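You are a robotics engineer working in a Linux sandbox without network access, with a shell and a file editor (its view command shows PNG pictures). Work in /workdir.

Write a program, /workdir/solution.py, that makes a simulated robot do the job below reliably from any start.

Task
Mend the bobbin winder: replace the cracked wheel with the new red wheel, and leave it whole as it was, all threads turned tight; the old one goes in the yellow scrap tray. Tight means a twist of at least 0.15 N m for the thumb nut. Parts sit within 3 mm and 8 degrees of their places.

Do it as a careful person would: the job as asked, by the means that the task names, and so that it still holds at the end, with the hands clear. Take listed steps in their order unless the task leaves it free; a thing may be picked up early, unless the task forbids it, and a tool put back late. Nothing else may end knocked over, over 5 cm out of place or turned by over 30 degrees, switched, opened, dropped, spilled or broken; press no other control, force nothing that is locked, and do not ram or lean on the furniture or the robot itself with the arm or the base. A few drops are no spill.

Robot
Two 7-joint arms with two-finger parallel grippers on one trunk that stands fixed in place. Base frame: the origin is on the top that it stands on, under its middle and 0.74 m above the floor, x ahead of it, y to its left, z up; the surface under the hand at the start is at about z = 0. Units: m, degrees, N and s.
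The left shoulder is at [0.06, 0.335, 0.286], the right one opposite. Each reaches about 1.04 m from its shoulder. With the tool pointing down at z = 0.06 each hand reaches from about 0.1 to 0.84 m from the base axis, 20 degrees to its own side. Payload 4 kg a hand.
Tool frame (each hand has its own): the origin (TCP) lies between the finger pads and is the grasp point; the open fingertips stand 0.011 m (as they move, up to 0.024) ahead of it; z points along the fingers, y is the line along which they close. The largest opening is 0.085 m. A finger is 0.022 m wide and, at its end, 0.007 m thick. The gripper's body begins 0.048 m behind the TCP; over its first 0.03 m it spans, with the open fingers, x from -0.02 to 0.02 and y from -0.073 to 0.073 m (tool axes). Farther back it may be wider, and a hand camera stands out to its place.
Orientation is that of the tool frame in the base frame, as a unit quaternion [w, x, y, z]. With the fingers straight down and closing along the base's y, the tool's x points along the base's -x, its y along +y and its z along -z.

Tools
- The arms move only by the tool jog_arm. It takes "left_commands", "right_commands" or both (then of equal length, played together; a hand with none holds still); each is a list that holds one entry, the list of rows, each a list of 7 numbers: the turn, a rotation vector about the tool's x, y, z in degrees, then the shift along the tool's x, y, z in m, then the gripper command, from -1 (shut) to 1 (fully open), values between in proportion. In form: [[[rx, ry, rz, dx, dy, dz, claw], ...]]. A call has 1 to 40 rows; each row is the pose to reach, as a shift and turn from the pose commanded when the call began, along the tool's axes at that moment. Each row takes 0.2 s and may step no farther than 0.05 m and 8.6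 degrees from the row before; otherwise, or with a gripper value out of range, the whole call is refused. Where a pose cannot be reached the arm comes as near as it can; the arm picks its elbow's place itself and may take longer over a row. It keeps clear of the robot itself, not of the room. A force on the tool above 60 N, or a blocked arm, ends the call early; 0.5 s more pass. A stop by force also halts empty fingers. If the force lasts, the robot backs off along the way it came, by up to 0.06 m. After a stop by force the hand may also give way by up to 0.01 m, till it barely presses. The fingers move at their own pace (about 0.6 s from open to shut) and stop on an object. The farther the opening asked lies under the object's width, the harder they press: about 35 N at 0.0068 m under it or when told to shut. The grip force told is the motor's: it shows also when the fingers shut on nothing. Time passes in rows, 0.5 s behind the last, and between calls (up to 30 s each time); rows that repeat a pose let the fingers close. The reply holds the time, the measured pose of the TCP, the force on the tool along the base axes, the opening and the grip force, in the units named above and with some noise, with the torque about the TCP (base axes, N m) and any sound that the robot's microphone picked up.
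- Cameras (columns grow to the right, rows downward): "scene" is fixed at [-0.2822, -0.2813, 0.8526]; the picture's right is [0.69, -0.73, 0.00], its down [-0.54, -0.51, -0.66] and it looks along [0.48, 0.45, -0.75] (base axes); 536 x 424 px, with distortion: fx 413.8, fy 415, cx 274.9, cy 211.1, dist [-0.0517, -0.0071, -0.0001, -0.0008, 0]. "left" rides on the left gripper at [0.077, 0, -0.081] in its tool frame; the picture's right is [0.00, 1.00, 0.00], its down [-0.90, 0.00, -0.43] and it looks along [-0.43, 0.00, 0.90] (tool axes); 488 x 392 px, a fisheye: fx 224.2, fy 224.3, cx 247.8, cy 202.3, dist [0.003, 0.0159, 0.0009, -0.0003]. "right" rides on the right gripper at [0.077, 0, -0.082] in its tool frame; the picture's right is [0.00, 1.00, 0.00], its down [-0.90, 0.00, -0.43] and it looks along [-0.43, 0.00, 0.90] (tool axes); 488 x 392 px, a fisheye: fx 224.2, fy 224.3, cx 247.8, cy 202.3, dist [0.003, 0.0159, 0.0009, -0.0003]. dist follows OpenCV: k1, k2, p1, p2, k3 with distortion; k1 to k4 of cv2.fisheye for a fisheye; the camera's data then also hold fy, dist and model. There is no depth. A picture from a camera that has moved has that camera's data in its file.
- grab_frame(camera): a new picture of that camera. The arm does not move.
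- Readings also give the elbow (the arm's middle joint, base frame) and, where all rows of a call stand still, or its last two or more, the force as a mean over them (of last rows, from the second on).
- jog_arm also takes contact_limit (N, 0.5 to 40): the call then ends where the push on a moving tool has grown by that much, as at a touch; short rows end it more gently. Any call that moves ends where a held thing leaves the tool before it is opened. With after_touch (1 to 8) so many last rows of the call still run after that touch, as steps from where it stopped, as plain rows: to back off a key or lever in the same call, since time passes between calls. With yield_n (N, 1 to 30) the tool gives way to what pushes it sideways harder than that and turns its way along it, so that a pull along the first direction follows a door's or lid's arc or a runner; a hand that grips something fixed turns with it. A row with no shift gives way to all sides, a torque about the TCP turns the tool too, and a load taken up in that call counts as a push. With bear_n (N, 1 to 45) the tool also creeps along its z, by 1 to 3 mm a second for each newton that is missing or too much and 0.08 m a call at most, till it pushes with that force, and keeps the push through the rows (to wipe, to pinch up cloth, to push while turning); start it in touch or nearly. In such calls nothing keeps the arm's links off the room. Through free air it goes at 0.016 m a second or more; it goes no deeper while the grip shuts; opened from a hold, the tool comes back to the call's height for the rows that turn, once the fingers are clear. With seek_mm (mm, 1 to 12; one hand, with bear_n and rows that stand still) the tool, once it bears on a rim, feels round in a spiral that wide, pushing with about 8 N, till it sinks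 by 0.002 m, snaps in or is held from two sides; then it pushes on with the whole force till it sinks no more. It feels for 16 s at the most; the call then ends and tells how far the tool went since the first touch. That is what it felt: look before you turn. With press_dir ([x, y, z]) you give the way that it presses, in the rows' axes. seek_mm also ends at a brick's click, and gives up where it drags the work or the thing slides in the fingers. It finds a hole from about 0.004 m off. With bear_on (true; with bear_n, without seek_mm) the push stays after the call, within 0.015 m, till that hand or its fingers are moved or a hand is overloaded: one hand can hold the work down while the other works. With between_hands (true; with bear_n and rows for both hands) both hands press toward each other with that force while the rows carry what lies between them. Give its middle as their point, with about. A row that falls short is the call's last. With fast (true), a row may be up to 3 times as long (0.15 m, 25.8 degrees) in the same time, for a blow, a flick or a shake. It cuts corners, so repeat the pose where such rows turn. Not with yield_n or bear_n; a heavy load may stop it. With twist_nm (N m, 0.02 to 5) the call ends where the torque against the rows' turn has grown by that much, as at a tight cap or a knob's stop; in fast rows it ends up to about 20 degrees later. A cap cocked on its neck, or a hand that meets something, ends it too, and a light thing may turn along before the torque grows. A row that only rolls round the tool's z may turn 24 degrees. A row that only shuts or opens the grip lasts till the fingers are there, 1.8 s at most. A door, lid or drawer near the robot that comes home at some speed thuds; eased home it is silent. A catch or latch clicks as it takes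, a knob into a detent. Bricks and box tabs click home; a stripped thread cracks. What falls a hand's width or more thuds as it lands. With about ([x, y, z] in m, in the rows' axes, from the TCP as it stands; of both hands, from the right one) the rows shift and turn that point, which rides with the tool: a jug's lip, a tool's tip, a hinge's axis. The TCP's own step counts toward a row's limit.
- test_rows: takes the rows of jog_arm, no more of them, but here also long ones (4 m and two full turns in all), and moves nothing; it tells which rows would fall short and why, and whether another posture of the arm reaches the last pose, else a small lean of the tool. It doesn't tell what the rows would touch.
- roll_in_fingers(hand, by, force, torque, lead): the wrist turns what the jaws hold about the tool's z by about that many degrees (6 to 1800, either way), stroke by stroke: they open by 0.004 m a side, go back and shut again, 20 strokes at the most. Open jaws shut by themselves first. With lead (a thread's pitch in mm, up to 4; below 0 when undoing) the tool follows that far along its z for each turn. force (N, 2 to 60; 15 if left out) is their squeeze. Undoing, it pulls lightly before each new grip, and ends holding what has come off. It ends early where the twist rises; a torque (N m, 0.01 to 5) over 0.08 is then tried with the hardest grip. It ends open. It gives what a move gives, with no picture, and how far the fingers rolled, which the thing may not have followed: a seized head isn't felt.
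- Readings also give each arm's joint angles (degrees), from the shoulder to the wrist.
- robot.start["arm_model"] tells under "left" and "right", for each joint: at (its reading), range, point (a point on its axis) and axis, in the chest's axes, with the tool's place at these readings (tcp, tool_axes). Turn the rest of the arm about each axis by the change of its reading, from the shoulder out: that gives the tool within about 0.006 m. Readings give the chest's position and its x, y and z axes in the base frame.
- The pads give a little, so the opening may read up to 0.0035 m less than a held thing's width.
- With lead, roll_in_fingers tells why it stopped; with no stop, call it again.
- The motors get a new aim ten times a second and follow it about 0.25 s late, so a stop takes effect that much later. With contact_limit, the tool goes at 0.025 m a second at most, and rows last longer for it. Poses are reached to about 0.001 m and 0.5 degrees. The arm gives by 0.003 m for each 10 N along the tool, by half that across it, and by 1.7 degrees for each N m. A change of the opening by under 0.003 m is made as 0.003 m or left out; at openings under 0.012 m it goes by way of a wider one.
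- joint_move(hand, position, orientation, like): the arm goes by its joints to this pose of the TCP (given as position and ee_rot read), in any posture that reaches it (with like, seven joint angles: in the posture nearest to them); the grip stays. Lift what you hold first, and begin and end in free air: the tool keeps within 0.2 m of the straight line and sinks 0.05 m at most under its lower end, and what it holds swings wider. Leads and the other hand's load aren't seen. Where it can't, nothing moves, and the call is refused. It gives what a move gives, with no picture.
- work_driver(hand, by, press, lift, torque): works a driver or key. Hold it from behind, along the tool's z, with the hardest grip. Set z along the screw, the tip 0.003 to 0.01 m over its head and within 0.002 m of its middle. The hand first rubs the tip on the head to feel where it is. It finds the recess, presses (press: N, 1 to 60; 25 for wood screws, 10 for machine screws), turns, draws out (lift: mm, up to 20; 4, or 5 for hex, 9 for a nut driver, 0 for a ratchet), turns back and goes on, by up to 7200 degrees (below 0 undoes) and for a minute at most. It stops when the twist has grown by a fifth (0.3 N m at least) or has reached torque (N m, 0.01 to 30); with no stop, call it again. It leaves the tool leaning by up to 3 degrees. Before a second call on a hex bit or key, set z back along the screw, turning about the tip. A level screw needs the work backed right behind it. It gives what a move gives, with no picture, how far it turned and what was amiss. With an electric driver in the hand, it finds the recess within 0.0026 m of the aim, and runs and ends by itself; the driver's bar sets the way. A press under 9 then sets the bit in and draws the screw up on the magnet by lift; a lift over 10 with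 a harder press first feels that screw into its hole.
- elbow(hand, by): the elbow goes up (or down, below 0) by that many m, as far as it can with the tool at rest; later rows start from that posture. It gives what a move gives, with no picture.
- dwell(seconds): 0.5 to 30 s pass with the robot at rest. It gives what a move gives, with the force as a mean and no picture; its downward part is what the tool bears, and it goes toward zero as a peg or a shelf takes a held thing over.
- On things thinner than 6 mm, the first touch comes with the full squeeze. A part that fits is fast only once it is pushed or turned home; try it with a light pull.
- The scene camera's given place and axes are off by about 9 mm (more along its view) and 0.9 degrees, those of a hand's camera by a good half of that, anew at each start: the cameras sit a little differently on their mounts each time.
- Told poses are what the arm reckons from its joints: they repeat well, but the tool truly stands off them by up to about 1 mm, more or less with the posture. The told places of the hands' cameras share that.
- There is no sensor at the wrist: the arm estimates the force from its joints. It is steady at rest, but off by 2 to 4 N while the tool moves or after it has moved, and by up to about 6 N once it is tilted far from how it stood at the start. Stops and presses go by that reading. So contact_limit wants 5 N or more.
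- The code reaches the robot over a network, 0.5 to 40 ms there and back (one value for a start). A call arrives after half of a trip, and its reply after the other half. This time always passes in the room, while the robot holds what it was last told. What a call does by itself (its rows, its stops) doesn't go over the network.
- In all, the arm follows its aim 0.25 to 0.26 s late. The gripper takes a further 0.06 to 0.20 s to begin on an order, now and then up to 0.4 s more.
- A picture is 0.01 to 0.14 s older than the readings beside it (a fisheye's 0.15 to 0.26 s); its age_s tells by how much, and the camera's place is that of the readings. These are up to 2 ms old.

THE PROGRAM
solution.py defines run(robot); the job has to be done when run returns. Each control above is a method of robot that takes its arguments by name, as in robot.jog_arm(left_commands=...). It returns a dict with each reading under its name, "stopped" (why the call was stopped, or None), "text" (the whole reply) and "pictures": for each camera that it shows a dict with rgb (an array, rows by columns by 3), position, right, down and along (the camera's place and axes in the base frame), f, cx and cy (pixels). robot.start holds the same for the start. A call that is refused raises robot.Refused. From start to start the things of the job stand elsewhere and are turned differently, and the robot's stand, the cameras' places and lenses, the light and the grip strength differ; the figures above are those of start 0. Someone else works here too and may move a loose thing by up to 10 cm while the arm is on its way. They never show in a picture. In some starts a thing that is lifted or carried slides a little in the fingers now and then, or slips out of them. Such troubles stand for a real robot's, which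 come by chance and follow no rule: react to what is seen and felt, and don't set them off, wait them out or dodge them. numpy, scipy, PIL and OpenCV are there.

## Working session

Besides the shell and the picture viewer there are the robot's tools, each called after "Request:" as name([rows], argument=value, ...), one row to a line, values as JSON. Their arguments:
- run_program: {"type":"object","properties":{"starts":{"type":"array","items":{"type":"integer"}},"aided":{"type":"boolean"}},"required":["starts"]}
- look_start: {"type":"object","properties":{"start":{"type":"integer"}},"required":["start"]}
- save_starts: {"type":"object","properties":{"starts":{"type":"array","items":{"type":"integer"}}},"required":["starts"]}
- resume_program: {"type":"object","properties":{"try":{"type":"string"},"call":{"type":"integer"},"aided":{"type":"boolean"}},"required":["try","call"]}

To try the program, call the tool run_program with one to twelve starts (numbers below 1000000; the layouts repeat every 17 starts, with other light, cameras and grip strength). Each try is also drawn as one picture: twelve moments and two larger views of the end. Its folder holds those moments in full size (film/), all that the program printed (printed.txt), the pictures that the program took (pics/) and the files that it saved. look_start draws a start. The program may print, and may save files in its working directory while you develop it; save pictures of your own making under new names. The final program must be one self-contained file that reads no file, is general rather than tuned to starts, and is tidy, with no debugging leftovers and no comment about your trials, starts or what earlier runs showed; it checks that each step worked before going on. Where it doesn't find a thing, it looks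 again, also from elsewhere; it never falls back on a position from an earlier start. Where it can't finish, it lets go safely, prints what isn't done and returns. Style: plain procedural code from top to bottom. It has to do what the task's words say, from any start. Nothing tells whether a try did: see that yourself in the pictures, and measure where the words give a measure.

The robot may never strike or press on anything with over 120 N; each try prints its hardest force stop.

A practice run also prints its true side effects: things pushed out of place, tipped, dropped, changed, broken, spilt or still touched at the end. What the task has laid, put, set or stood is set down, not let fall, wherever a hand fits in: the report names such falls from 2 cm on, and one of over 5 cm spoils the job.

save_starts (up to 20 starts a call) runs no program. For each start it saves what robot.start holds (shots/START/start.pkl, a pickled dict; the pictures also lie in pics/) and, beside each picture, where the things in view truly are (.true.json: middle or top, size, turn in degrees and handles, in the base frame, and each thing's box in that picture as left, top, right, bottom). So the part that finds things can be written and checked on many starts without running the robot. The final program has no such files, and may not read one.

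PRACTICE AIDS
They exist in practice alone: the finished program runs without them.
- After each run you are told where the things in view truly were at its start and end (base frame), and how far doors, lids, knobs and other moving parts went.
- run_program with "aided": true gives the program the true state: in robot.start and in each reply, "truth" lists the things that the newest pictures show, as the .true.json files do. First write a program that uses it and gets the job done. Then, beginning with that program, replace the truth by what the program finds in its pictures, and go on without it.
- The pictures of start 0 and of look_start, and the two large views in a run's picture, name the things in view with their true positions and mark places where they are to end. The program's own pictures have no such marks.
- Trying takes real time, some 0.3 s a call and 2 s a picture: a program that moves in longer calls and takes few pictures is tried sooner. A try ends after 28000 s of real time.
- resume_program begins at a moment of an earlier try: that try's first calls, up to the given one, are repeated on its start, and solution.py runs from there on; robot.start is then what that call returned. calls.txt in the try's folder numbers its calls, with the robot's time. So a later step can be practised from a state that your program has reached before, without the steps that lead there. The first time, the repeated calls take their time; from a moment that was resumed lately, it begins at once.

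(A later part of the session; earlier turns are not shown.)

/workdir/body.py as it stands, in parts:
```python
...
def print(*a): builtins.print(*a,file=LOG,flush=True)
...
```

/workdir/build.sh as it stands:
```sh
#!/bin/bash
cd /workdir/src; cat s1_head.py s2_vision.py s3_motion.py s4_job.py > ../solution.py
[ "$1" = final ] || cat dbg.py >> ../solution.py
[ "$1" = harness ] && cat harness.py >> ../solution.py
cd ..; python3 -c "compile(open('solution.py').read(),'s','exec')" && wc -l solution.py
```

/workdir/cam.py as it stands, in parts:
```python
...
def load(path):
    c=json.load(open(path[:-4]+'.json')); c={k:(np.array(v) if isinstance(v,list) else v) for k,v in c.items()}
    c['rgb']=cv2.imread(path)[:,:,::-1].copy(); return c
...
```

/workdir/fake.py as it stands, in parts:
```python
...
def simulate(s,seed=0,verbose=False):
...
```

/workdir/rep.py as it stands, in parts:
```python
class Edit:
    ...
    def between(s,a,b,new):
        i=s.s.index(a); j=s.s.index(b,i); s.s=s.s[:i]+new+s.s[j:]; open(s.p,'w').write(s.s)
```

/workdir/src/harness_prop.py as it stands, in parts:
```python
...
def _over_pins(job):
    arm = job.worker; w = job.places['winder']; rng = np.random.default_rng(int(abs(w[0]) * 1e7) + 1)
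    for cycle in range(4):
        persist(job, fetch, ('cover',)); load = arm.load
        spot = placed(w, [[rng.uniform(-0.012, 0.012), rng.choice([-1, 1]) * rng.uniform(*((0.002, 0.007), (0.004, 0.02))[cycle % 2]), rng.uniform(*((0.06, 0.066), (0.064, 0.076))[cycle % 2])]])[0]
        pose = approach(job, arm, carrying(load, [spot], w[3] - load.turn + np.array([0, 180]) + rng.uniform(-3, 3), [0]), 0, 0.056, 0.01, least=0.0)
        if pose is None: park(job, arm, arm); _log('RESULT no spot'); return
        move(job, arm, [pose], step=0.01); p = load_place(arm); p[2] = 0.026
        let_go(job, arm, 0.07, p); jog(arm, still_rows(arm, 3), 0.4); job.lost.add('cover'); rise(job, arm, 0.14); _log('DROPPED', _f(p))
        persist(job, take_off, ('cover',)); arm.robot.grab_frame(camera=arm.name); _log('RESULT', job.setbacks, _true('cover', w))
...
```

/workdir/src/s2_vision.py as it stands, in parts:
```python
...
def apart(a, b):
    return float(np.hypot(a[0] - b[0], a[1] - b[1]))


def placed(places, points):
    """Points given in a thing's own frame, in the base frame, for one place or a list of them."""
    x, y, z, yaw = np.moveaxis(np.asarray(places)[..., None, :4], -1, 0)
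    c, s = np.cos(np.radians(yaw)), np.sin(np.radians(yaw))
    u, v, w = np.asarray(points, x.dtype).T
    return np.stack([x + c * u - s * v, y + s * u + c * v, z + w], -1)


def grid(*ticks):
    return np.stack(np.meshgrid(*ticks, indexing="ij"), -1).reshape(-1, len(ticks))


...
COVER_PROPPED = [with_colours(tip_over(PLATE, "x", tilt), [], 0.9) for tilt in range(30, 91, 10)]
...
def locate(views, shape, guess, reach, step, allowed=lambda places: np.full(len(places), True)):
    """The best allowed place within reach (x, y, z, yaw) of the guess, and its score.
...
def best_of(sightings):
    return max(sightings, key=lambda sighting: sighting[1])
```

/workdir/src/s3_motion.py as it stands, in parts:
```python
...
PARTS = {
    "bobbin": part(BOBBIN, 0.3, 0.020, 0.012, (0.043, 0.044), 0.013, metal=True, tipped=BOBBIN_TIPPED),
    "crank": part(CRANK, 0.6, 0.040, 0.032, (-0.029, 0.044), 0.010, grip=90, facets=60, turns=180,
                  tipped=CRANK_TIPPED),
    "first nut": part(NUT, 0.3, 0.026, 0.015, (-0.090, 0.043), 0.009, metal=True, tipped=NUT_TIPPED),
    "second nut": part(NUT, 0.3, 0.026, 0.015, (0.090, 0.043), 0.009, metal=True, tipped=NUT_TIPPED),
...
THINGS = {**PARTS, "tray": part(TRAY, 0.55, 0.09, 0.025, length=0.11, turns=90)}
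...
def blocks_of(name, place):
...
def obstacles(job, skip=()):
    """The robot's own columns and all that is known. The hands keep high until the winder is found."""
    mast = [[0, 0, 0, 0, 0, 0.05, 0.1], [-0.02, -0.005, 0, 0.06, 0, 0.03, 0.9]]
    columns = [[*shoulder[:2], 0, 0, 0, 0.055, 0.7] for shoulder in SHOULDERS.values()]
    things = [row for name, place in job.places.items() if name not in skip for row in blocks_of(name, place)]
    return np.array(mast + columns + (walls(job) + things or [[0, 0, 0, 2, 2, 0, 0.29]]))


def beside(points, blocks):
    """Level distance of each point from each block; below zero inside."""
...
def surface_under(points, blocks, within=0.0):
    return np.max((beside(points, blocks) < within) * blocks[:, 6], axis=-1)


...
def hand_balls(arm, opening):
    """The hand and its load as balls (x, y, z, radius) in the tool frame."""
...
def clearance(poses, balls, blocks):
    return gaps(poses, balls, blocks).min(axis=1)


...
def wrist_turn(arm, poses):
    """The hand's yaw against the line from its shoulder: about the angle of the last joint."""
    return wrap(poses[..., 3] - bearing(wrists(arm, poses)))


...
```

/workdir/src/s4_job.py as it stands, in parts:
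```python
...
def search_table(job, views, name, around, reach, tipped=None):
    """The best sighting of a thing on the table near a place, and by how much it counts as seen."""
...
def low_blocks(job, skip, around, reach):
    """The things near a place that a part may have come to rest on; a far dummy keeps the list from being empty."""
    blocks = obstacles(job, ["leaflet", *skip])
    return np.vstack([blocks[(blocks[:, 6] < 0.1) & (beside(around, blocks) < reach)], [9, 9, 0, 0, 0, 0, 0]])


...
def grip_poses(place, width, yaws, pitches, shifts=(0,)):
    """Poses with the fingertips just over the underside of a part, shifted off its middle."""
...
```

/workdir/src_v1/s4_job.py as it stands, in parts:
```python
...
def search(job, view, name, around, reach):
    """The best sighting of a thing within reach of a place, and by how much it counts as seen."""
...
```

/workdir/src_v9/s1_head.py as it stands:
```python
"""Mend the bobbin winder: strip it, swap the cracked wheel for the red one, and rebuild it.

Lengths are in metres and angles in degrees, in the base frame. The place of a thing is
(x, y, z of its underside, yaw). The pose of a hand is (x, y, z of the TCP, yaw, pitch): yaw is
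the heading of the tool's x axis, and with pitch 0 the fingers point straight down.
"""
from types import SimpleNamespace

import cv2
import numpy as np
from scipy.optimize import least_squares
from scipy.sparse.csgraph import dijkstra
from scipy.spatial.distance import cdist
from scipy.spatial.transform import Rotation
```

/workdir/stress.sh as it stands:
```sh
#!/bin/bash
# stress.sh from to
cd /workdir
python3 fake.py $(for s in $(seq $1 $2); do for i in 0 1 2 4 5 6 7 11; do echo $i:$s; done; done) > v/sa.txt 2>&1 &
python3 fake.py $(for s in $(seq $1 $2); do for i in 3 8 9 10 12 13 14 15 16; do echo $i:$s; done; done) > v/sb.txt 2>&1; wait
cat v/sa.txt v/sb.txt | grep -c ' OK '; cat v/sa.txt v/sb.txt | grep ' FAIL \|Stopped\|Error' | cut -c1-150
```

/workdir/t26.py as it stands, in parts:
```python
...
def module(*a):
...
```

View /workdir/runs/039_start2/film.png

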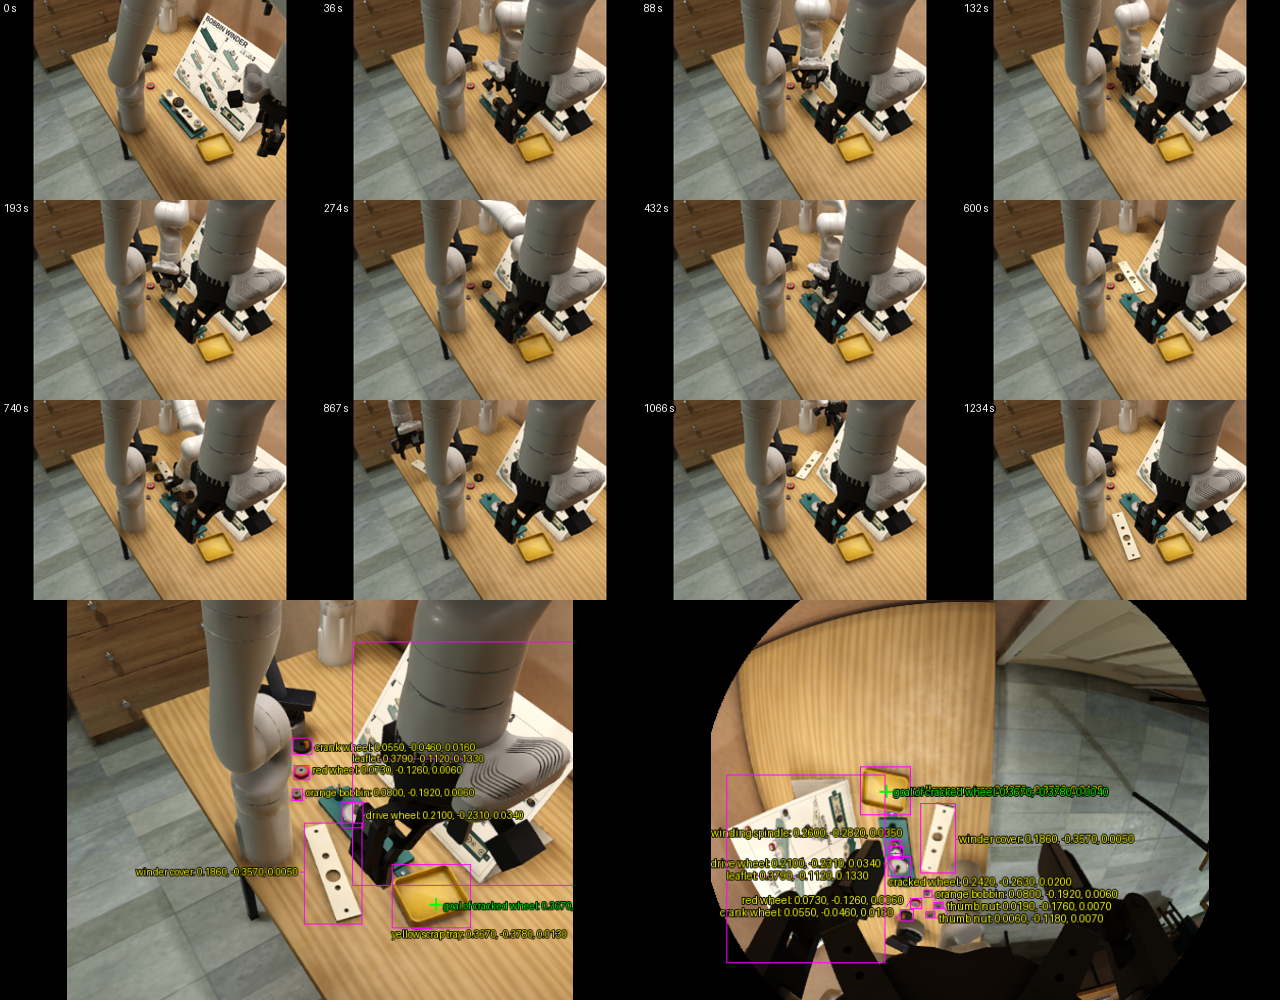

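```bash
cd /workdir && cat fake.py | head -130
```

```text
"""Kinematic stand-in: tests planning only. usage: fake.py layout[:seed] ..."""
import os; os.environ["OMP_NUM_THREADS"]=os.environ["OPENBLAS_NUM_THREADS"]="1"
import sys,json,glob,pickle,time,numpy as np,cv2
from dev import module
from types import SimpleNamespace as NS
from scipy.spatial.transform import Rotation
np.set_printoptions(suppress=True)
def layout(s):
    T={}
    for f in glob.glob(f'shots/{s}/pics/*.true.json'):
        for t in json.load(open(f))['things']:
            if 'centre' in t: T[t['name']]=np.array([*t['centre'][:2],0,t['yaw']],float)
    l=T['leaflet']; a=np.radians(l[3]); l[:2]-=0.099*np.array([-np.sin(a),np.cos(a)])
    return {'winder':T['winder cover'],'leaflet':l,'tray':T['yellow scrap tray'],'red wheel':T['red wheel']}
def simulate(s,seed=0,verbose=False):
    g=module('s1_head.py','s2_vision.py','s3_motion.py','s4_job.py'); G=NS(**g); W=layout(s); rng=np.random.default_rng(seed)
    for n in G.PARTS:
        if n!='red wheel': W[n]=G.seat_of(W['winder'],n)
    st=pickle.load(open(f'shots/{s}/start.pkl','rb')); S=NS(t=0,job=None,log=[],trace=[],worst=(1,''),step='',pics=0,thread={n:0 for n in G.NUTS})
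    A={h:NS(p=np.array(st[h+'_position']),r=Rotation.from_quat(np.roll(st[h+'_ee_rot'],-1)),w=0.085,held=None) for h in('left','right')}
    def reply(stopped=None):
        d={'stopped':stopped,'text':'','time_s':S.t}
        for h,a in A.items(): d.update({h+'_position':a.p.copy(),h+'_ee_rot':np.roll(a.r.as_quat(),1),h+'_gripper_width':a.w,h+'_elbow':G.SHOULDERS[h]+[0,0,0.4]})
        return d
    def say(*a):
        S.log.append(' '.join(map(str,a)))
        if verbose: print('%5.0f'%S.t,*a)
    def bump(n,far):
        for _ in range(200):
            p=W[n].copy(); p[:2]+=rng.uniform(0.3*far,far)*G.heading(rng.uniform(0,360)); p[2]=0; p[3]+=rng.uniform(-30,30)
            B=G.obstacles(NS(places={k:v for k,v in W.items() if k!=n})); rim=G.placed(p,G.THINGS[n].rim)
            v=(rim[:,:2]-W['winder'][:2])@G.heading(W['winder'][3]+90)
            if G.beside(rim,B).min()>(0.01 if far>0.07 else 0.0) and v.min()>-0.23: W[n]=p; return True
    class R:
        class Refused(Exception): pass
        start=reply()
        def test_rows(self,**k): return {'text':'every row is in reach'}
        def roll_in_fingers(self,hand,**k):
            A[hand].held=None; A[hand].w=0.034; return reply('torque asked')
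        def jog_arm(self,left_commands=None,right_commands=None,contact_limit=None,**k):
            h='left' if left_commands else 'right'; a=A[h]; rows=np.array((left_commands or right_commands)[0]); p0,r0=a.p.copy(),a.r; prev=np.zeros(7)
            assert len(rows)<=40 and abs(rows[:,6]).max()<=1.0001
            arm=[x for x in (S.job.worker,S.job.helper) if x.name==h][0]
            for row in rows:
                d=(Rotation.from_rotvec(prev[:3],degrees=True).inv()*Rotation.from_rotvec(row[:3],degrees=True)).as_rotvec(degrees=True)
                assert np.linalg.norm(row[3:6]-prev[3:6])<=0.05 and (np.linalg.norm(d)<=8.6 or np.linalg.norm(d[:2])<0.1),(row,prev)
                prev=row; S.t+=0.2; p,r=p0+r0.apply(row[3:6]),r0*Rotation.from_rotvec(row[:3],degrees=True); w=(row[6]+1)*0.0425
                if w>0.01: a.held=None; a.w=w
                elif not a.held and a.w>0.01:
                    tip=a.p+a.r.apply([0,0,0.02]); c=[n for n in G.PARTS if np.linalg.norm(W[n][:3]+[0,0,0.005]-tip)<0.012+(0.04 if n=='cover' and abs(W[n][2]+0.004-tip[2])<0.004 else 0)]
                    c.sort(key=lambda n:abs(W[n][2]+0.004-tip[2])+0.1*np.linalg.norm(W[n][:2]-tip[:2]))
                    a.w=G.PARTS[c[0]].width if c else 0
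                    if c: a.held=(c[0],a.r.inv().apply(W[c[0]][:3]-a.p),W[c[0]][3]-G.pose_of(a.p,a.r)[3])
                if a.held:
                    n,off,turn=a.held; q=p+r.apply(off); seat=G.seat_of(W['winder'],n)
                    floor=seat[2] if G.apart(q,seat)<0.004 else 0.004 if G.apart(q,W['tray'])<0.04 else 0
                    if n in G.NUTS and floor>0.04 and n not in S.job.threaded: floor+=0.006
                    if contact_limit and q[2]<floor-0.0005 and p[2]<a.p[2]: return reply('touch')
                    if contact_limit and n in G.NUTS and S.step=='put_back' and p[2]>a.p[2] and S.thread[n]: return reply('touch')
                    if 'bear_n' in k and n in G.NUTS: S.thread[n]=1
                    W[n]=np.array([*q,G.pose_of(p,r)[3]+turn])
                    if seed and arm.load and not contact_limit and rng.random()<0.004:
                        keep=W[n]; 
                        if bump(n,0.05): S.thread[n]=0; a.held=None; a.w=0; a.p,a.r=p,r; say('SLIP',n,W[n].round(3)); return reply('left')
                a.p,a.r=p,r; pose=G.pose_of(p,r); S.trace.append((h,pose,a.held and a.held[0]))
                if not G.in_reach(S.job,arm,pose) and S.t>9: say('out of reach',h,pose.round(3))
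                if not contact_limit and 'bear_n' not in k and S.t>6 and not (a.held and a.held[0] in S.job.threaded):
                    skip=[n for n in G.PARTS if (a.held and n==a.held[0]) or G.apart(W[n],p)<0.05 and n!='cover' and p[2]<W[n][2]+0.06 or n=='cover' and G.apart(W[n],p)<0.045 and p[2]<W[n][2]+0.05]
                    gap=G.clearance(pose[None],G.hand_balls(arm,a.w),G.obstacles(NS(places=W),skip))[0]
                    if gap<S.worst[0] and not (G.apart(p,W['winder'])<0.1 and p[2]<0.095): S.worst=(round(float(gap),4),S.step,pose.round(3).tolist())
            S.t+=0.5
            return reply()
    def look(arm): S.pics+=1; return NS(told=(np.zeros(3),np.eye(3)))
    def locate(views,shape,*a,**k): return (W['winder'] if shape is G.WINDER else W['leaflet']).copy(),2
    def search_table(job,views,name,around,reach,tipped=None):
        if tipped: return around,-1
        if seed and reach<0.05 and rng.random()<0.12 and not (name=='tray' and not job.active.load) and bump(name,0.1): say('MOVED',name,W[name].round(3))
        p=W[name].copy()
        return (np.array([*p[:2],0,p[3]]),0.3) if G.apart(p,around)<reach*1.2 else (around,-0.3)
    def bare(views):
        cells=G.grid(range(G.MAP_SIZE[0]),range(G.MAP_SIZE[1]))*G.MAP_CELL+G.MAP_CORNER
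        ok=(G.beside(cells,G.obstacles(NS(places=W))).min(axis=1)>0.004)&((cells-W['winder'][:2])@G.heading(W['winder'][3]+90)>-0.24)
        return G.MAP_CELL*cv2.distanceTransform(np.uint8(ok.reshape(G.MAP_SIZE)),cv2.DIST_L2,5)
    g.update(rate_all=lambda *a:[0],look=look,locate=locate,search_table=search_table,search_heaps=lambda job,v,n,a,*r:(a,-1),map_bare_table=bare,fit_mount=lambda v,w:(np.zeros(6),w),
             check_hold=lambda arm:None,sight=lambda v,n,p,r:(p,0.3),print=say)
    def persist(job,step,args):
        S.job=job; S.step=step.__name__
        def st(job,*a):
            try: return step(job,*a)
            except G.Setback as e: say('SETBACK',S.step,args,e); raise
        G.persist(job,st,args)
    g['persist']=persist
    def find_route(job,arm,goal,opening,count):
        t=time.time(); r=G.find_route(job,arm,goal,opening,count); S.cpu=getattr(S,'cpu',0)+time.time()-t
        if r is None: say('no route',count,arm.name,G.pose_of(*arm.aim).round(3),goal.round(3))
        elif verbose>1: print(arm.name,arm.load and arm.load.name,r.round(3).tolist())
        return r
    g['find_route']=find_route
    def set_down(job,arm,pose,*a):
        if verbose: print('set_down',arm.name,arm.load.name,pose.round(3))
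        S.__dict__.setdefault('downs',[]).append((arm.name,arm.load.name,pose)); return G.set_down(job,arm,pose,*a)
    g['set_down']=set_down
    W0={k:v.copy() for k,v in W.items()}
    t=time.time(); G.run(R())
    im=np.full((560,480,3),255,np.uint8); px=lambda p:(int(240+(W['winder'][1]-p[1])*600),int(350-(p[0]-W['winder'][0])*600))
    cells=G.grid(np.arange(-0.2,0.8,0.003),np.arange(-0.7,0.7,0.003)); 
    for c in cells[G.beside(cells,G.obstacles(NS(places=W0))).min(axis=1)<0]: cv2.circle(im,px(c),1,(170,170,170),-1)
    for (h,p,l),(h2,q,_) in zip(S.trace,S.trace[1:]):
        if h==h2: cv2.line(im,px(p),px(q),((0,0,255) if p[2]>0.1 else (0,150,255)) if l else (255,160,120) if h=='left' else (80,200,80),2 if l else 1)
    for h,n,p in getattr(S,'downs',[]):
        cv2.polylines(im,[cv2.convexHull(np.int32([px(q) for q in G.placed(np.array([*p[:2],0,p[3]]),G.PARTS[n].rim)]))],1,(0,0,0)); cv2.putText(im,n[:3],px(p),0,0.4,(0,0,0))
    cv2.putText(im,f'{s}:{seed}',(5,20),0,0.7,(0,0,0)); cv2.imwrite(f'v/f_{s}_{seed}.png',im)
    ok=any('mended' in l for l in S.log)
    print(s,seed,'OK' if ok else 'FAIL','t %.0f cpu %.0f/%.0f pics %d'%(S.t,S.cpu,time.time()-t,S.pics),'gap',S.worst,'downs',[h[0]+n[:3] for h,n,p in getattr(S,'downs',[])],flush=True)
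    if not verbose:
        L=[l for l in S.log if 'mended' not in l and not l.startswith(('SLIP','MOVED')) and not any(w in l for w in('slipped','is not where'))] if ok else S.log
        for l in (L[:6]+L[-6:] if len(L)>12 else L): print('    ',l[:170])
if __name__=='__main__':
    v=sys.argv.count('-v')
    for a in sys.argv[1:]:
        if a!='-v': simulate(*map(int,a.split(':')),verbose=v)
```

```bash
cd /workdir && cat > t37.py <<'E'
import re,glob,numpy as np,dev,sys
g=dev.module('s1_head.py','s2_vision.py','s3_motion.py','s4_job.py')
for f in sorted(glob.glob('runs/03[0-2]_start*/log.txt')+glob.glob('runs/02[5-7]_start*/log.txt')):
    last={}; best={'l':9,'r':9}; meet=0
    for l in open(f,errors='ignore'):
        meet+='meet the other arm' in l
        m=re.search(r'#\d+ ([lr]) \w+ \d+ (?:\{.*?\})? \[([^\]]*)\]',l)
        if not m: continue
        p=np.array(eval(m.group(2))); last[m.group(1)]=p
        o=last.get('l' if m.group(1)=='r' else 'r')
        if o is None: continue
        w=p[:3]-0.31*g['tool_axes'](p)[:,2]
        best[m.group(1)]=min(best[m.group(1)],np.hypot(*(w-o[:3])[:2]))
    n=int(f.split('start')[1].split('/')[0])
    print(f[5:-8],n%17,{k:round(v,2) for k,v in best.items()},meet)
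E
python3 t37.py | sort -k2,2n | head -70
```

```text
032_start1003 0 {'l': 9, 'r': np.float64(0.25)} 0
032_start1004 1 {'l': np.float64(0.25), 'r': np.float64(0.27)} 0
032_start1005 2 {'l': np.float64(0.26), 'r': 9} 1
031_start3 3 {'l': 9, 'r': np.float64(0.27)} 6
032_start1006 3 {'l': 9, 'r': np.float64(0.27)} 0
032_start1007 4 {'l': np.float64(0.25), 'r': 9} 0
032_start1008 5 {'l': np.float64(0.25), 'r': 9} 0
031_start74 6 {'l': np.float64(0.26), 'r': 9} 15
032_start1009 6 {'l': np.float64(0.26), 'r': np.float64(0.27)} 0
030_start7 7 {'l': np.float64(0.26), 'r': np.float64(0.57)} 2
031_start7 7 {'l': np.float64(0.26), 'r': 9} 0
032_start1010 7 {'l': np.float64(0.25), 'r': np.float64(0.28)} 0
032_start1011 8 {'l': np.float64(0.27), 'r': np.float64(0.31)} 0
030_start11 11 {'l': np.float64(0.28), 'r': 9} 36
031_start11 11 {'l': np.float64(0.29), 'r': 9} 16
032_start1000 14 {'l': 9, 'r': np.float64(0.28)} 0
032_start1001 15 {'l': np.float64(0.23), 'r': 9} 0
025_start220 16 {'l': 9, 'r': 9} 0
026_start220 16 {'l': 9, 'r': 9} 0
027_start220 16 {'l': np.float64(0.34), 'r': np.float64(0.39)} 1
030_start16 16 {'l': np.float64(0.25), 'r': 9} 2
032_start1002 16 {'l': np.float64(0.26), 'r': 9} 0
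```

```bash
cd /workdir && cat > /tmp/e1.py <<'E'
from rep import Edit
e=Edit('s3_motion.py')
e('''    walls, and with its wrist clear of the other shoulder. The hand has to stay bent down from the
    forearm, as the elbow swings far out where the wrist is straight."""''','''    walls, and with its wrist clear of the other shoulder and of the resting hand. The hand has to
    stay bent down from the forearm, as the elbow swings far out where the wrist is straight."""''')
e('''    wrist_room = np.hypot(wrist[..., 0], wrist[..., 1] + 2 * arm.shoulder[1])
''','''    wrist_room = np.hypot(wrist[..., 0], wrist[..., 1] + 2 * arm.shoulder[1])
    hand_room = np.linalg.norm((arm.shoulder + wrist)[..., :2] - other_arm(job, arm).home[:2], axis=-1)
''')
e('''            & (abs(wrist_turn(arm, poses)) < 160))''','''            & (hand_room > 0.15) & (abs(wrist_turn(arm, poses)) < 160))''')
e('''def in_reach(job, arm, poses):''','''def other_arm(job, arm):
    return job.helper if arm is job.worker else job.worker


def in_reach(job, arm, poses):''')
e=Edit('s4_job.py')
e('''    thing, blocks = THINGS[name], obstacles(job, [name] if name in PARTS else THINGS)
''','''    thing, blocks = THINGS[name], obstacles(job, THINGS if THINGS[name].length else [name])
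''')
e('''    blocks = low_blocks(job, ["cover"], around, 0.23)
    for shapes''','''    blocks, tall = low_blocks(job, set(PARTS) - job.seated, around, 0.23), obstacles(job, ["winder", *THINGS])

    def free(places):
        ground = surface_under(placed(places, shape.points[shape.points[:, 2] < 0.001]), blocks, -0.003)
        return (ground.max(axis=1) < places[:, 2] + 0.006) & (beside(places, tall).min(axis=1) > 0.005)

    for shapes''')
e('''            edge = shape.points[shape.points[:, 2] < 0.001]
            clear = lambda places: surface_under(placed(places, edge), blocks, -0.003).max(axis=1) < places[:, 2] + 0.006
''','')
e("(reach, reach, 0.02, 180), 0.009, clear)","(reach, reach, 0.02, 180), 0.009, free)")
e('''    job.places[name], _, job.tilts[name] = best

''','''    job.places[name], _, job.tilts[name] = best
    if name == "cover":
        note_pushed_parts(job, views)


def note_pushed_parts(job, views):
    """The cover may have pushed loose parts aside as it fell or slid."""
    for name in PARTS:
        if name not in job.seated and 0 < apart(job.places[name], job.places["cover"]) < 0.16:
            place, margin = search_table(job, views, name, job.places[name], 0.1)
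            if margin > 0.1:
                job.places[name] = place

''')
e('''        arms = [job.worker, job.helper] if job.active is job.worker else [job.helper, job.worker]
''','''        arms = job.active, other_arm(job, job.active)
''')
e('''        taker = job.helper if job.active is job.worker else job.worker
''','''        taker = other_arm(job, job.active)
''')
E
PYTHONPATH=. python3 /tmp/e1.py; cat t35.py; cat cam.py; nproc
```

```text
import pickle, numpy as np, dev, sys
from types import SimpleNamespace as NS
g=dev.module('s1_head.py','s2_vision.py','s3_motion.py','s4_job.py')
for s in (1,2,4):
    recs=pickle.load(open(f'runs/038_start{s}/recs.pkl','rb'))
    u=[u for r in recs for u in r.get('uses',[]) if u['kind']=='search_all'][-1]
    places=u['places']; place,_,tilt=u['result']; places['cover']=place
    w=places['winder']
    def loc(p): d=np.array(p[:2])-w[:2]; return np.round([d@g['heading'](w[3]),d@g['heading'](w[3]+90)],3).tolist()+[round(float(g['wrap'](p[3]-w[3])))]
    print('==',s,tilt,round(place[2],4),{k:loc(p) for k,p in places.items()})
    job=NS(places=places)
    for side in ('left','right'):
        arm=NS(shoulder=g['SHOULDERS'][side],load=None)
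        shares=np.array([0,-.2,.2,-.4,.4,-.7,.7])
        for pitch in (0,-16,16,-32,32):
            out=[]
            for turn in (0,180):
                P=g['grip_poses'](place,0.044,[place[3]+turn],[pitch],shares*0.106)
                ok=g['in_reach'](job,arm,P)&g['in_reach'](job,arm,g['raised'](P,0.064))
                B=g['hand_balls'](arm,0.06)
                for p,o in zip(P,ok):
                    if not o: out.append('.'); continue
                    r={n:g['clearance'](p[None],B,np.array(g['blocks_of'](n,q)))[0] for n,q in places.items() if n!='cover'}
                    r['fix']=g['clearance'](p[None],B,g['obstacles'](job)[:4])[0]
                    n=min(r,key=r.get); out.append('%s%d'%(n[:3],1000*r[n]))
            if any(o!='.' for o in out): print(side,pitch,' '.join(out))
import numpy as np, cv2, json
def load(path):
    c=json.load(open(path[:-4]+'.json')); c={k:(np.array(v) if isinstance(v,list) else v) for k,v in c.items()}
    c['rgb']=cv2.imread(path)[:,:,::-1].copy(); return c
def project(c,P):
    P=np.asarray(P,float); d=P-c['position']
    x,y,z=d@c['right'],d@c['down'],d@c['along']; k=c['dist']
    if c['model']=='fisheye':
        r=np.hypot(x,y)+1e-12; t=np.arctan2(r,z); t2=t*t
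        s=t*(1+t2*(k[0]+t2*(k[1]+t2*(k[2]+t2*k[3]))))/r
        u,v=x*s,y*s
    else:
        x,y=x/z,y/z; r2=x*x+y*y; s=1+r2*(k[0]+r2*(k[1]+r2*k[4]))
        u=x*s+2*k[2]*x*y+k[3]*(r2+2*x*x); v=y*s+k[2]*(r2+2*y*y)+2*k[3]*x*y
    return np.stack([c['cx']+c['f']*u,c['cy']+c['fy']*v],-1)
def plane(c,o,a,b,w,h,res):
    i,j=np.meshgrid(np.arange(int(w/res))*res-w/2,np.arange(int(h/res))*res-h/2)
    P=np.array(o)+i[...,None]*np.array(a)+j[...,None]*np.array(b)
    uv=project(c,P).astype(np.float32)
    return cv2.remap(c['rgb'],uv[...,0],uv[...,1],cv2.INTER_CUBIC)
2
```

```bash
cd /workdir && cat > /tmp/e2.py <<'E'
from rep import Edit
e=Edit('s4_job.py')
e.between('''    blocks, tall = low_blocks(job, set(PARTS)''','def search_all','''    low, tall = low_blocks(job, set(PARTS) - job.seated, around, 0.23), obstacles(job, ["winder", *THINGS])

    def search(shape, near, reach):
        edge = shape.points[shape.points[:, 2] < 0.001]
        free = lambda places: ((surface_under(placed(places, edge), low, -0.003).max(axis=1) < places[:, 2] + 0.006)
                               & (beside(places, tall).min(axis=1) > 0.005))
        place, score = locate(views, shape, (*near[:2], 0.02, 0), (reach, reach, 0.02, 180), 0.009, free)
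        place[2] = max(0, place[2])
        return place, score - shape.seen, shape.tilt

    roughly = best_of([search(shape, around, 0.08) for shape in COVER_PROPPED[1::2]])[0]
    return best_of([search(shape, roughly, 0.015) for shape in COVER_PROPPED])


''')
E
PYTHONPATH=. python3 /tmp/e2.py; ls runs/039_start1/pics | head -5; cat > t38.py <<'E'
import os; os.environ["OMP_NUM_THREADS"]=os.environ["OPENBLAS_NUM_THREADS"]="1"
import pickle, numpy as np, dev, sys, cv2, glob, time
from types import SimpleNamespace as NS
g=dev.module('s1_head.py','s2_vision.py','s3_motion.py','s4_job.py'); cv2.setNumThreads(1)
NAMES={'bobbin':'orange bobbin','crank':'crank wheel','first nut':'thumb nut','second nut':'thumb nut'}
for run in sys.argv[1:]:
    recs=pickle.load(open(f'runs/{run}/recs.pkl','rb')); n=0
    for i,r in enumerate(recs):
        for u in r.get('uses',[]):
            if u['kind']!='search_all' or u['name']!='cover': continue
            t=[t for t in r['truth'] if t['name']=='winder cover'][0]; old=u['result']
            d0=1000*g['apart'](old[0],t['centre']); tilt=min(t['tilt'],180-t['tilt'])
            if d0<4 and old[1]>0.35 and tilt<20: continue
            n+=1
            if n>7: continue
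            views=[]
            for q in recs[i-2:i+1]:
                f=glob.glob(f"runs/{run}/pics/*{q['call']:03d}_{q['camera']}.png")[0]
                views.append(g['make_view'](dict(q['pic'],rgb=cv2.imread(f)[:,:,::-1].copy()),u['mount']))
            job=NS(places=dict(u['places']),seated={'cracked wheel'}); t0=time.time()
            p,m,k=g['search_all'](job,views,'cover',u['around']); job.places['cover']=p
            before=dict(job.places); g['note_pushed_parts'](job,views)
            err=lambda name,p:round(1000*min(g['apart'](p,t['centre']) for t in r['truth'] if t['name']==NAMES.get(name,name)))
            print(run,r['call'],'true tilt',tilt,'z',t['foot_top_z'],'old d %.0f m %.2f tilt %d'%(d0,old[1],old[2]),'| new d %.0f m %.2f tilt %d z %.3f'%(1000*g['apart'](p,t['centre']),m,k,p[2]),'cpu %.0f'%(time.time()-t0),{n:(err(n,before[n]),err(n,job.places[n])) for n in g['PARTS'] if n not in('cover','cracked wheel') and (err(n,before[n])>4 or err(n,job.places[n])>4)},flush=True)
E
(timeout 400 python3 t38.py 039_start1 039_start4 > v/a.txt 2>&1 &  timeout 400 python3 t38.py 039_start2 039_start3 039_start14 > v/b.txt 2>&1; wait); cat v/a.txt v/b.txt
```

```text
000_left.json
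000_left.png
000_right.json
000_right.png
000_scene.json
Traceback (most recent call last):
  File "/workdir/t38.py", line 18, in <module>
    f=glob.glob(f"runs/{run}/pics/*{q['call']:03d}_{q['camera']}.png")[0]
      ~~~~~~~~~~~~~~~~~~~~~~~~~~~~~~~~~~~~~~~~~~~~~~~~~~~~~~~~~~~~~~~~^^^
IndexError: list index out of range
Traceback (most recent call last):
  File "/workdir/t38.py", line 18, in <module>
    f=glob.glob(f"runs/{run}/pics/*{q['call']:03d}_{q['camera']}.png")[0]
      ~~~~~~~~~~~~~~~~~~~~~~~~~~~~~~~~~~~~~~~~~~~~~~~~~~~~~~~~~~~~~~~~^^^
IndexError: list index out of range
```

```bash
cd /workdir && ls runs/039_start1/pics | wc -l; ls runs/039_start1/pics | grep png | tr '\n' ' ' | cut -c1-900; grep -a '  pic ' runs/039_start1/log.txt | awk '{printf "%s ", $3}' | cut -c1-600; grep -l "pics/" t2*.py t3*.py
```

```text
146
000_left.png 000_right.png 000_scene.png 008_left.png 013_left.png 019_left.png 024_left.png 027_left.png 032_left.png 036_left.png 207_left.png 210_left.png 213_left.png 225_left.png 228_left.png 231_left.png 252_left.png 255_left.png 259_left.png 277_left.png 280_left.png 286_left.png 300_left.png 303_left.png 318_left.png 321_left.png 324_left.png 337_left.png 340_left.png 343_left.png 364_left.png 368_left.png 371_left.png 384_left.png 387_left.png 401_left.png 404_left.png 407_left.png 427_left.png 434_left.png 438_left.png 451_left.png 454_left.png 471_left.png 474_left.png 477_left.png 489_left.png 492_left.png 495_left.png 505_left.png 508_left.png 511_left.png 521_left.png 524_left.png 527_left.png 537_left.png 542_left.png 545_left.png 555_left.png 559_left.png 565_left.png 577_left.png 580_left.png 583_left.png 593_left.png 597_left.png 601_left.png 612_left.png 616_left.png 6
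7 11 16 20 23 27 31 170 173 176 187 190 193 212 215 219 236 239 245 258 261 275 278 281 293 296 299 319 323 326 338 341 355 358 361 380 386 390 403 406 422 425 428 439 442 445 455 458 461 470 473 476 486 490 493 503 507 513 524 527 530 540 544 548 558 562 566 576 580 584 
t2.py
t28.py
t29.py
t3.py
t31.py
t32.py
t33.py
t34.py
t38.py
```

```bash
cd /workdir && python3 - <<'E'
s=open('t38.py').read()
s=s.replace("""f=glob.glob(f"runs/{run}/pics/*{q['call']:03d}_{q['camera']}.png")[0]""","f=files[[id(x) for x in recs].index(id(q))]")
s=s.replace("; n=0\n","; n=0\n    files=sorted((f for f in glob.glob(f'runs/{run}/pics/*.png') if '000_' not in f[-14:]),key=lambda f:int(f.split('/')[-1].split('_')[0])); print(run,len(files),len(recs))\n")
open('t38.py','w').write(s)
E
(timeout 400 python3 t38.py 039_start1 039_start4 > v/a.txt 2>&1 &  timeout 400 python3 t38.py 039_start2 039_start3 039_start14 > v/b.txt 2>&1; wait); cat v/a.txt v/b.txt
```

```text
039_start1 70 70
039_start1 428 true tilt 0 z [0.0, 0.009] old d 2 m 0.31 tilt 30 | new d 1 m 0.50 tilt 0 z 0.000 cpu 4 {'bobbin': (62, 2), 'crank': (32, 1)}
039_start1 445 true tilt 0 z [0.0, 0.009] old d 84 m 0.25 tilt 80 | new d 1 m 0.50 tilt 0 z 0.000 cpu 3 {'bobbin': (62, 1), 'crank': (32, 1)}
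039_start1 461 true tilt 0 z [0.0, 0.009] old d 93 m 0.26 tilt 80 | new d 1 m 0.52 tilt 0 z 0.001 cpu 2 {'bobbin': (62, 1), 'crank': (32, 1)}
039_start1 476 true tilt 0 z [0.0, 0.009] old d 95 m 0.23 tilt 80 | new d 2 m 0.52 tilt 0 z 0.000 cpu 3 {'bobbin': (62, 2), 'crank': (32, 1)}
039_start1 493 true tilt 0 z [0.0, 0.009] old d 99 m 0.25 tilt 80 | new d 2 m 0.52 tilt 0 z 0.001 cpu 2 {'bobbin': (62, 1), 'crank': (32, 32)}
039_start1 513 true tilt 0 z [0.0, 0.009] old d 93 m 0.27 tilt 80 | new d 2 m 0.52 tilt 0 z 0.000 cpu 2 {'bobbin': (62, 2), 'crank': (32, 0)}
039_start1 530 true tilt 0 z [0.0, 0.009] old d 94 m 0.26 tilt 80 | new d 2 m 0.51 tilt 0 z 0.000 cpu 2 {'bobbin': (62, 2), 'crank': (32, 1)}
039_start4 47 47
039_start4 341 true tilt 13 z [0.0, 0.05] old d 1 m 0.27 tilt 0 | new d 1 m 0.27 tilt 0 z 0.020 cpu 45 {'bobbin': (15, 15), 'crank': (8, 8), 'red wheel': (12, 2)}
039_start4 426 true tilt 41 z [0.0, 0.046] old d 2 m 0.39 tilt 40 | new d 2 m 0.39 tilt 40 z 0.005 cpu 46 {'bobbin': (15, 1), 'crank': (8, 2), 'red wheel': (12, 2)}
039_start2 77 77
039_start3 79 79
039_start3 557 true tilt 52 z [0.012, 0.052] old d 2 m 0.33 tilt 50 | new d 2 m 0.33 tilt 50 z 0.012 cpu 43 {'bobbin': (20, 1), 'crank': (24, 1)}
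039_start14 47 47
039_start14 326 true tilt 16 z [0.0, 0.021] old d 1 m 0.32 tilt 0 | new d 1 m 0.32 tilt 0 z 0.005 cpu 16 {'bobbin': (15, 15)}
```

```bash
cd /workdir && time ./stress.sh 0 1; cat v/sa.txt v/sb.txt | grep -v ' OK ' | cut -c1-150 | head -30
```

```text
33
5 1 FAIL t 461 cpu 6/14 pics 42 gap (0.0022, 'scrap', [0.386, -0.333, 0.029, -60.0, 7.0]) downs ['lbob', 'lcra', 'lfir', 'lsec', 'lcov', 'lcra']
     Stopped because the cover could not be brought within reach. Not done: fit the cover; fit the first nut; fit the second nut; fit the crank; fit t
     out of reach left [  0.196  -0.365   0.109 -45.     -0.   ]
     out of reach left [  0.196  -0.365   0.12  -45.     -0.   ]
5 1 FAIL t 461 cpu 6/14 pics 42 gap (0.0022, 'scrap', [0.386, -0.333, 0.029, -60.0, 7.0]) downs ['lbob', 'lcra', 'lfir', 'lsec', 'lcov', 'lcra']
     MOVED red wheel [ 0.018 -0.145  0.     9.355]
     SETBACK put_back ('red wheel',) the red wheel is not where it was
     Setback: the red wheel is not where it was.
     MOVED cover [  0.235  -0.111   0.    -52.11 ]
     SETBACK put_back ('cover',) the cover is not where it was
     Setback: the cover is not where it was.
     Setback: the cover could not be brought within reach.
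     SETBACK put_back ('cover',) the cover could not be brought within reach
     Setback: the cover could not be brought within reach.
     SETBACK put_back ('cover',) the cover could not be brought within reach
     Setback: the cover could not be brought within reach.
     Stopped because the cover could not be brought within reach. Not done: fit the cover; fit the first nut; fit the second nut; fit the crank; fit t
     no route 150 left [ 0.294 -0.316  0.092  4.809  0.   ] [ 0.125  0.078  0.062 15.     0.   ]
     no route 450 left [ 0.294 -0.316  0.092  4.809  0.   ] [ 0.125  0.078  0.062 15.     0.   ]
     no route 150 left [ 0.294 -0.316  0.092  4.809  0.   ] [  0.14    0.078   0.062 255.      0.   ]
     no route 150 left [ 0.294 -0.316  0.092  4.809  0.   ] [ 0.125  0.078  0.062 15.     0.   ]
     no route 450 left [ 0.294 -0.316  0.092  4.809  0.   ] [ 0.125  0.078  0.062 15.     0.   ]
     no route 150 left [ 0.294 -0.316  0.092  4.809  0.   ] [  0.14    0.078   0.062 255.      0.   ]
real	3m8.506s
user	5m38.864s
sys	0m21.886s
```

```bash
cd /workdir && python3 fake.py 5:1 -v 2>&1 | tail -32 | cut -c1-160; grep -B3 -A8 'no route' v/sa.txt v/sb.txt | cut -c1-170 | head -60
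```

```text
set_down left bobbin [  0.185  -0.357   0.027 -45.      0.   ]
set_down left crank [  0.155  -0.102   0.025 -90.      0.   ]
set_down left first nut [  0.08   -0.102   0.027 330.      0.   ]
set_down left second nut [  0.425  -0.252   0.027 255.      0.   ]
set_down left cover [  0.29   -0.162   0.025 -45.      0.   ]
set_down left cracked wheel [  0.386  -0.333   0.032 300.      7.   ]
  315 MOVED red wheel [ 0.018 -0.145  0.     9.355]
  315 SETBACK put_back ('red wheel',) the red wheel is not where it was
  315 Setback: the red wheel is not where it was.
  344 MOVED cover [  0.235  -0.111   0.    -52.11 ]
  344 SETBACK put_back ('cover',) the cover is not where it was
  344 Setback: the cover is not where it was.
  354 SETBACK put_back ('cover',) the cover could not be brought within reach
  354 Setback: the cover could not be brought within reach.
  366 SETBACK put_back ('cover',) the cover could not be brought within reach
  366 Setback: the cover could not be brought within reach.
  381 SETBACK put_back ('cover',) the cover could not be brought within reach
  381 Setback: the cover could not be brought within reach.
  396 SETBACK put_back ('cover',) the cover could not be brought within reach
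  396 Setback: the cover could not be brought within reach.
  407 SETBACK put_back ('cover',) the cover could not be brought within reach
  407 Setback: the cover could not be brought within reach.
  424 SETBACK put_back ('cover',) the cover could not be brought within reach
  424 Setback: the cover could not be brought within reach.
  435 SETBACK put_back ('cover',) the cover could not be brought within reach
  435 Setback: the cover could not be brought within reach.
  451 SETBACK put_back ('cover',) the cover could not be brought within reach
  451 Setback: the cover could not be brought within reach.
  460 SETBACK put_back ('cover',) the cover could not be brought within reach
  460 Setback: the cover could not be brought within reach.
  461 Stopped because the cover could not be brought within reach. Not done: fit the cover; fit the first nut; fit the second nut; fit the crank; fit the bobbin
5 1 FAIL t 461 cpu 6/14 pics 42 gap (0.0022, 'scrap', [0.386, -0.333, 0.029, -60.0, 7.0]) downs ['lbob', 'lcra', 'lfir', 'lsec', 'lcov', 'lcra']
v/sb.txt-14 0 OK t 623 cpu 3/8 pics 19 gap (0.0022, 'scrap', [0.147, -0.136, 0.029, 45.0, -7.0]) downs ['rbob', 'rcra', 'rfir', 'rsec', 'rcov', 'rcra']
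v/sb.txt-15 0 OK t 627 cpu 3/8 pics 19 gap (0.0018, 'scrap', [0.286, -0.41, 0.029, 255.0, 14.0]) downs ['lbob', 'lcra', 'lfir', 'lsec', 'lcov', 'lcra']
v/sb.txt-16 0 OK t 667 cpu 3/8 pics 19 gap (0.0018, 'scrap', [0.309, -0.403, 0.029, -75.0, 14.0]) downs ['lbob', 'lcra', 'lfir', 'lsec', 'lcov', 'lcra']
v/sb.txt:     no route 150 left [ 0.294 -0.316  0.092  4.809  0.   ] [ 0.125  0.078  0.062 15.     0.   ]
v/sb.txt:     no route 450 left [ 0.294 -0.316  0.092  4.809  0.   ] [ 0.125  0.078  0.062 15.     0.   ]
v/sb.txt:     no route 150 left [ 0.294 -0.316  0.092  4.809  0.   ] [  0.14    0.078   0.062 255.      0.   ]
v/sb.txt-3 1 OK t 623 cpu 3/8 pics 19 gap (0.0022, 'scrap', [0.147, -0.136, 0.029, 45.0, -7.0]) downs ['rbob', 'rcra', 'rfir', 'rsec', 'rcov', 'rcra']
v/sb.txt-8 1 OK t 649 cpu 4/12 pics 20 gap (0.0025, 'scrap', [0.421, -0.499, 0.029, 15.0, 0.0]) downs ['lbob', 'lcra', 'lfir', 'lsec', 'lcov', 'lcra', 'rcra']
v/sb.txt-9 1 OK t 655 cpu 4/13 pics 23 gap (0.0025, 'scrap', [0.421, -0.499, 0.029, 15.0, -0.0]) downs ['lbob', 'lcra', 'lfir', 'lsec', 'lcov', 'lcra', 'rcra']
v/sb.txt-10 1 OK t 620 cpu 3/7 pics 19 gap (0.0039, 'scrap', [0.233, -0.113, 0.03, 105.0, 0.0]) downs ['rbob', 'rcra', 'rfir', 'rsec', 'rcov', 'rcra']
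v/sb.txt-12 1 OK t 698 cpu 4/13 pics 26 gap (0.0025, 'scrap', [0.421, -0.499, 0.029, 15.0, -0.0]) downs ['lbob', 'lcra', 'lfir', 'lsec', 'lcov', 'lcra', 'rcra']
v/sb.txt-13 1 OK t 665 cpu 4/13 pics 20 gap (0.0025, 'scrap', [0.421, -0.499, 0.029, 15.0, 0.0]) downs ['lbob', 'lcra', 'lfir', 'lsec', 'lcov', 'lcra', 'rcra']
v/sb.txt-14 1 OK t 654 cpu 4/11 pics 23 gap (0.0022, 'scrap', [0.147, -0.136, 0.029, 45.0, -7.0]) downs ['rbob', 'rcra', 'rfir', 'rsec', 'rcov', 'rcra', 'rfir']
v/sb.txt-15 1 OK t 638 cpu 3/9 pics 22 gap (0.0018, 'scrap', [0.286, -0.41, 0.029, 255.0, 14.0]) downs ['lbob', 'lcra', 'lfir', 'lsec', 'lcov', 'lcra']
v/sb.txt-16 1 OK t 729 cpu 4/10 pics 26 gap (-0.0017, 'put_back', [0.342, -0.329, 0.028, -39.975, 8.0]) downs ['lbob', 'lcra', 'lfir', 'lsec', 'lcov', 'lcra', 'lsec']
v/sb.txt:     no route 150 left [ 0.294 -0.316  0.092  4.809  0.   ] [ 0.125  0.078  0.062 15.     0.   ]
v/sb.txt:     no route 450 left [ 0.294 -0.316  0.092  4.809  0.   ] [ 0.125  0.078  0.062 15.     0.   ]
v/sb.txt:     no route 150 left [ 0.294 -0.316  0.092  4.809  0.   ] [  0.14    0.078   0.062 255.      0.   ]
```

View /workdir/v/f_5_1.png

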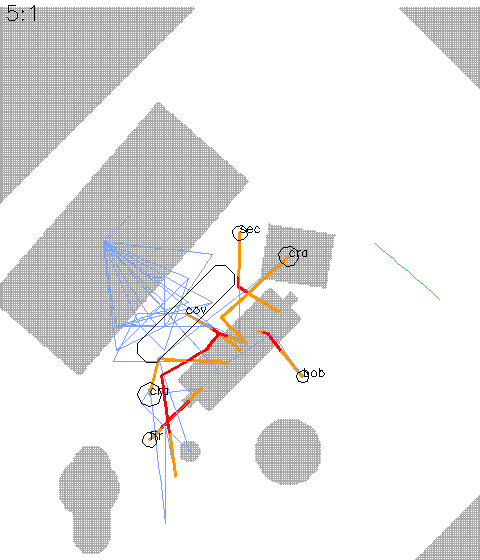

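```bash
cd /workdir && cat > t39.py <<'E'
import fake, numpy as np, dev, sys, pickle
from types import SimpleNamespace as NS
orig=fake.module
def module(*a):
    g=orig(*a); f=g['slide_clear']; G=NS(**g)
    def sc(job,arm,name):
        r=f(job,arm,name); step=g['best_slide'](job,arm,name)
        print('slide_clear',r,job.places[name].round(3),step.round(3), 'leaflet',job.places['leaflet'].round(3), 'gap',G.beside(G.placed(job.places[name],G.PARTS[name].rim),np.array(G.blocks_of('leaflet',job.places['leaflet']))).min())
        thing,place=G.PARTS[name],job.places[name]
        spots = G.placed(place, G.grid(np.array([0, -0.2, 0.2, -0.33, 0.33]) * thing.length, [0], [thing.height]))
        poses = np.vstack([G.grip_poses(spot, 0, G.ALL_YAWS, G.ALL_PITCHES) for spot in spots])
        for share in (0,0.5,1):
            room=G.clearance(poses+share*step,G.hand_balls(arm,0),G.obstacles(job,[name])); ok=G.in_reach(job,arm,poses+share*step)
            print(share,'reach',ok.sum(),'room',(room>0.003).sum(),'both',(ok&(room>0.003)).sum(), set(poses[ok&(room>0.003),4]))
        sys.exit()
    g['slide_clear']=sc
    return g
fake.module=module
fake.simulate(5,1)
E
python3 t39.py
```

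```text
slide_clear False [  0.349  -0.126   0.    -41.   ] [-0.033 -0.067  0.     0.     0.   ] leaflet [  0.349  -0.126   0.    -41.   ] gap -0.022
0 reach 840 room 0 both 0 set()
0.5 reach 833 room 605 both 491 {np.float64(0.0), np.float64(32.0), np.float64(-32.0), np.float64(8.0), np.float64(-8.0), np.float64(-24.0), np.float64(16.0), np.float64(-16.0), np.float64(24.0)}
1 reach 814 room 934 both 695 {np.float64(0.0), np.float64(32.0), np.float64(-32.0), np.float64(8.0), np.float64(-24.0), np.float64(16.0), np.float64(-16.0), np.float64(-8.0), np.float64(24.0)}
```

```bash
cd /workdir && sed -i "s/g.update(rate_all=/g.update(search_propped=lambda j,v,a:(a,-1,0),rate_all=/" fake.py && python3 fake.py 5:1 | cut -c1-150 && sed -i 's/for cycle in range(4)/for cycle in range(3)/' src/harness_prop.py && ./build.sh && cat src/harness_prop.py >> solution.py
```

```text
5 1 OK t 667 cpu 4/10 pics 28 gap (0.0022, 'scrap', [0.386, -0.333, 0.029, -60.0, 7.0]) downs ['lbob', 'lcra', 'lfir', 'lsec', 'lcov', 'lcra']
1744 solution.py
```

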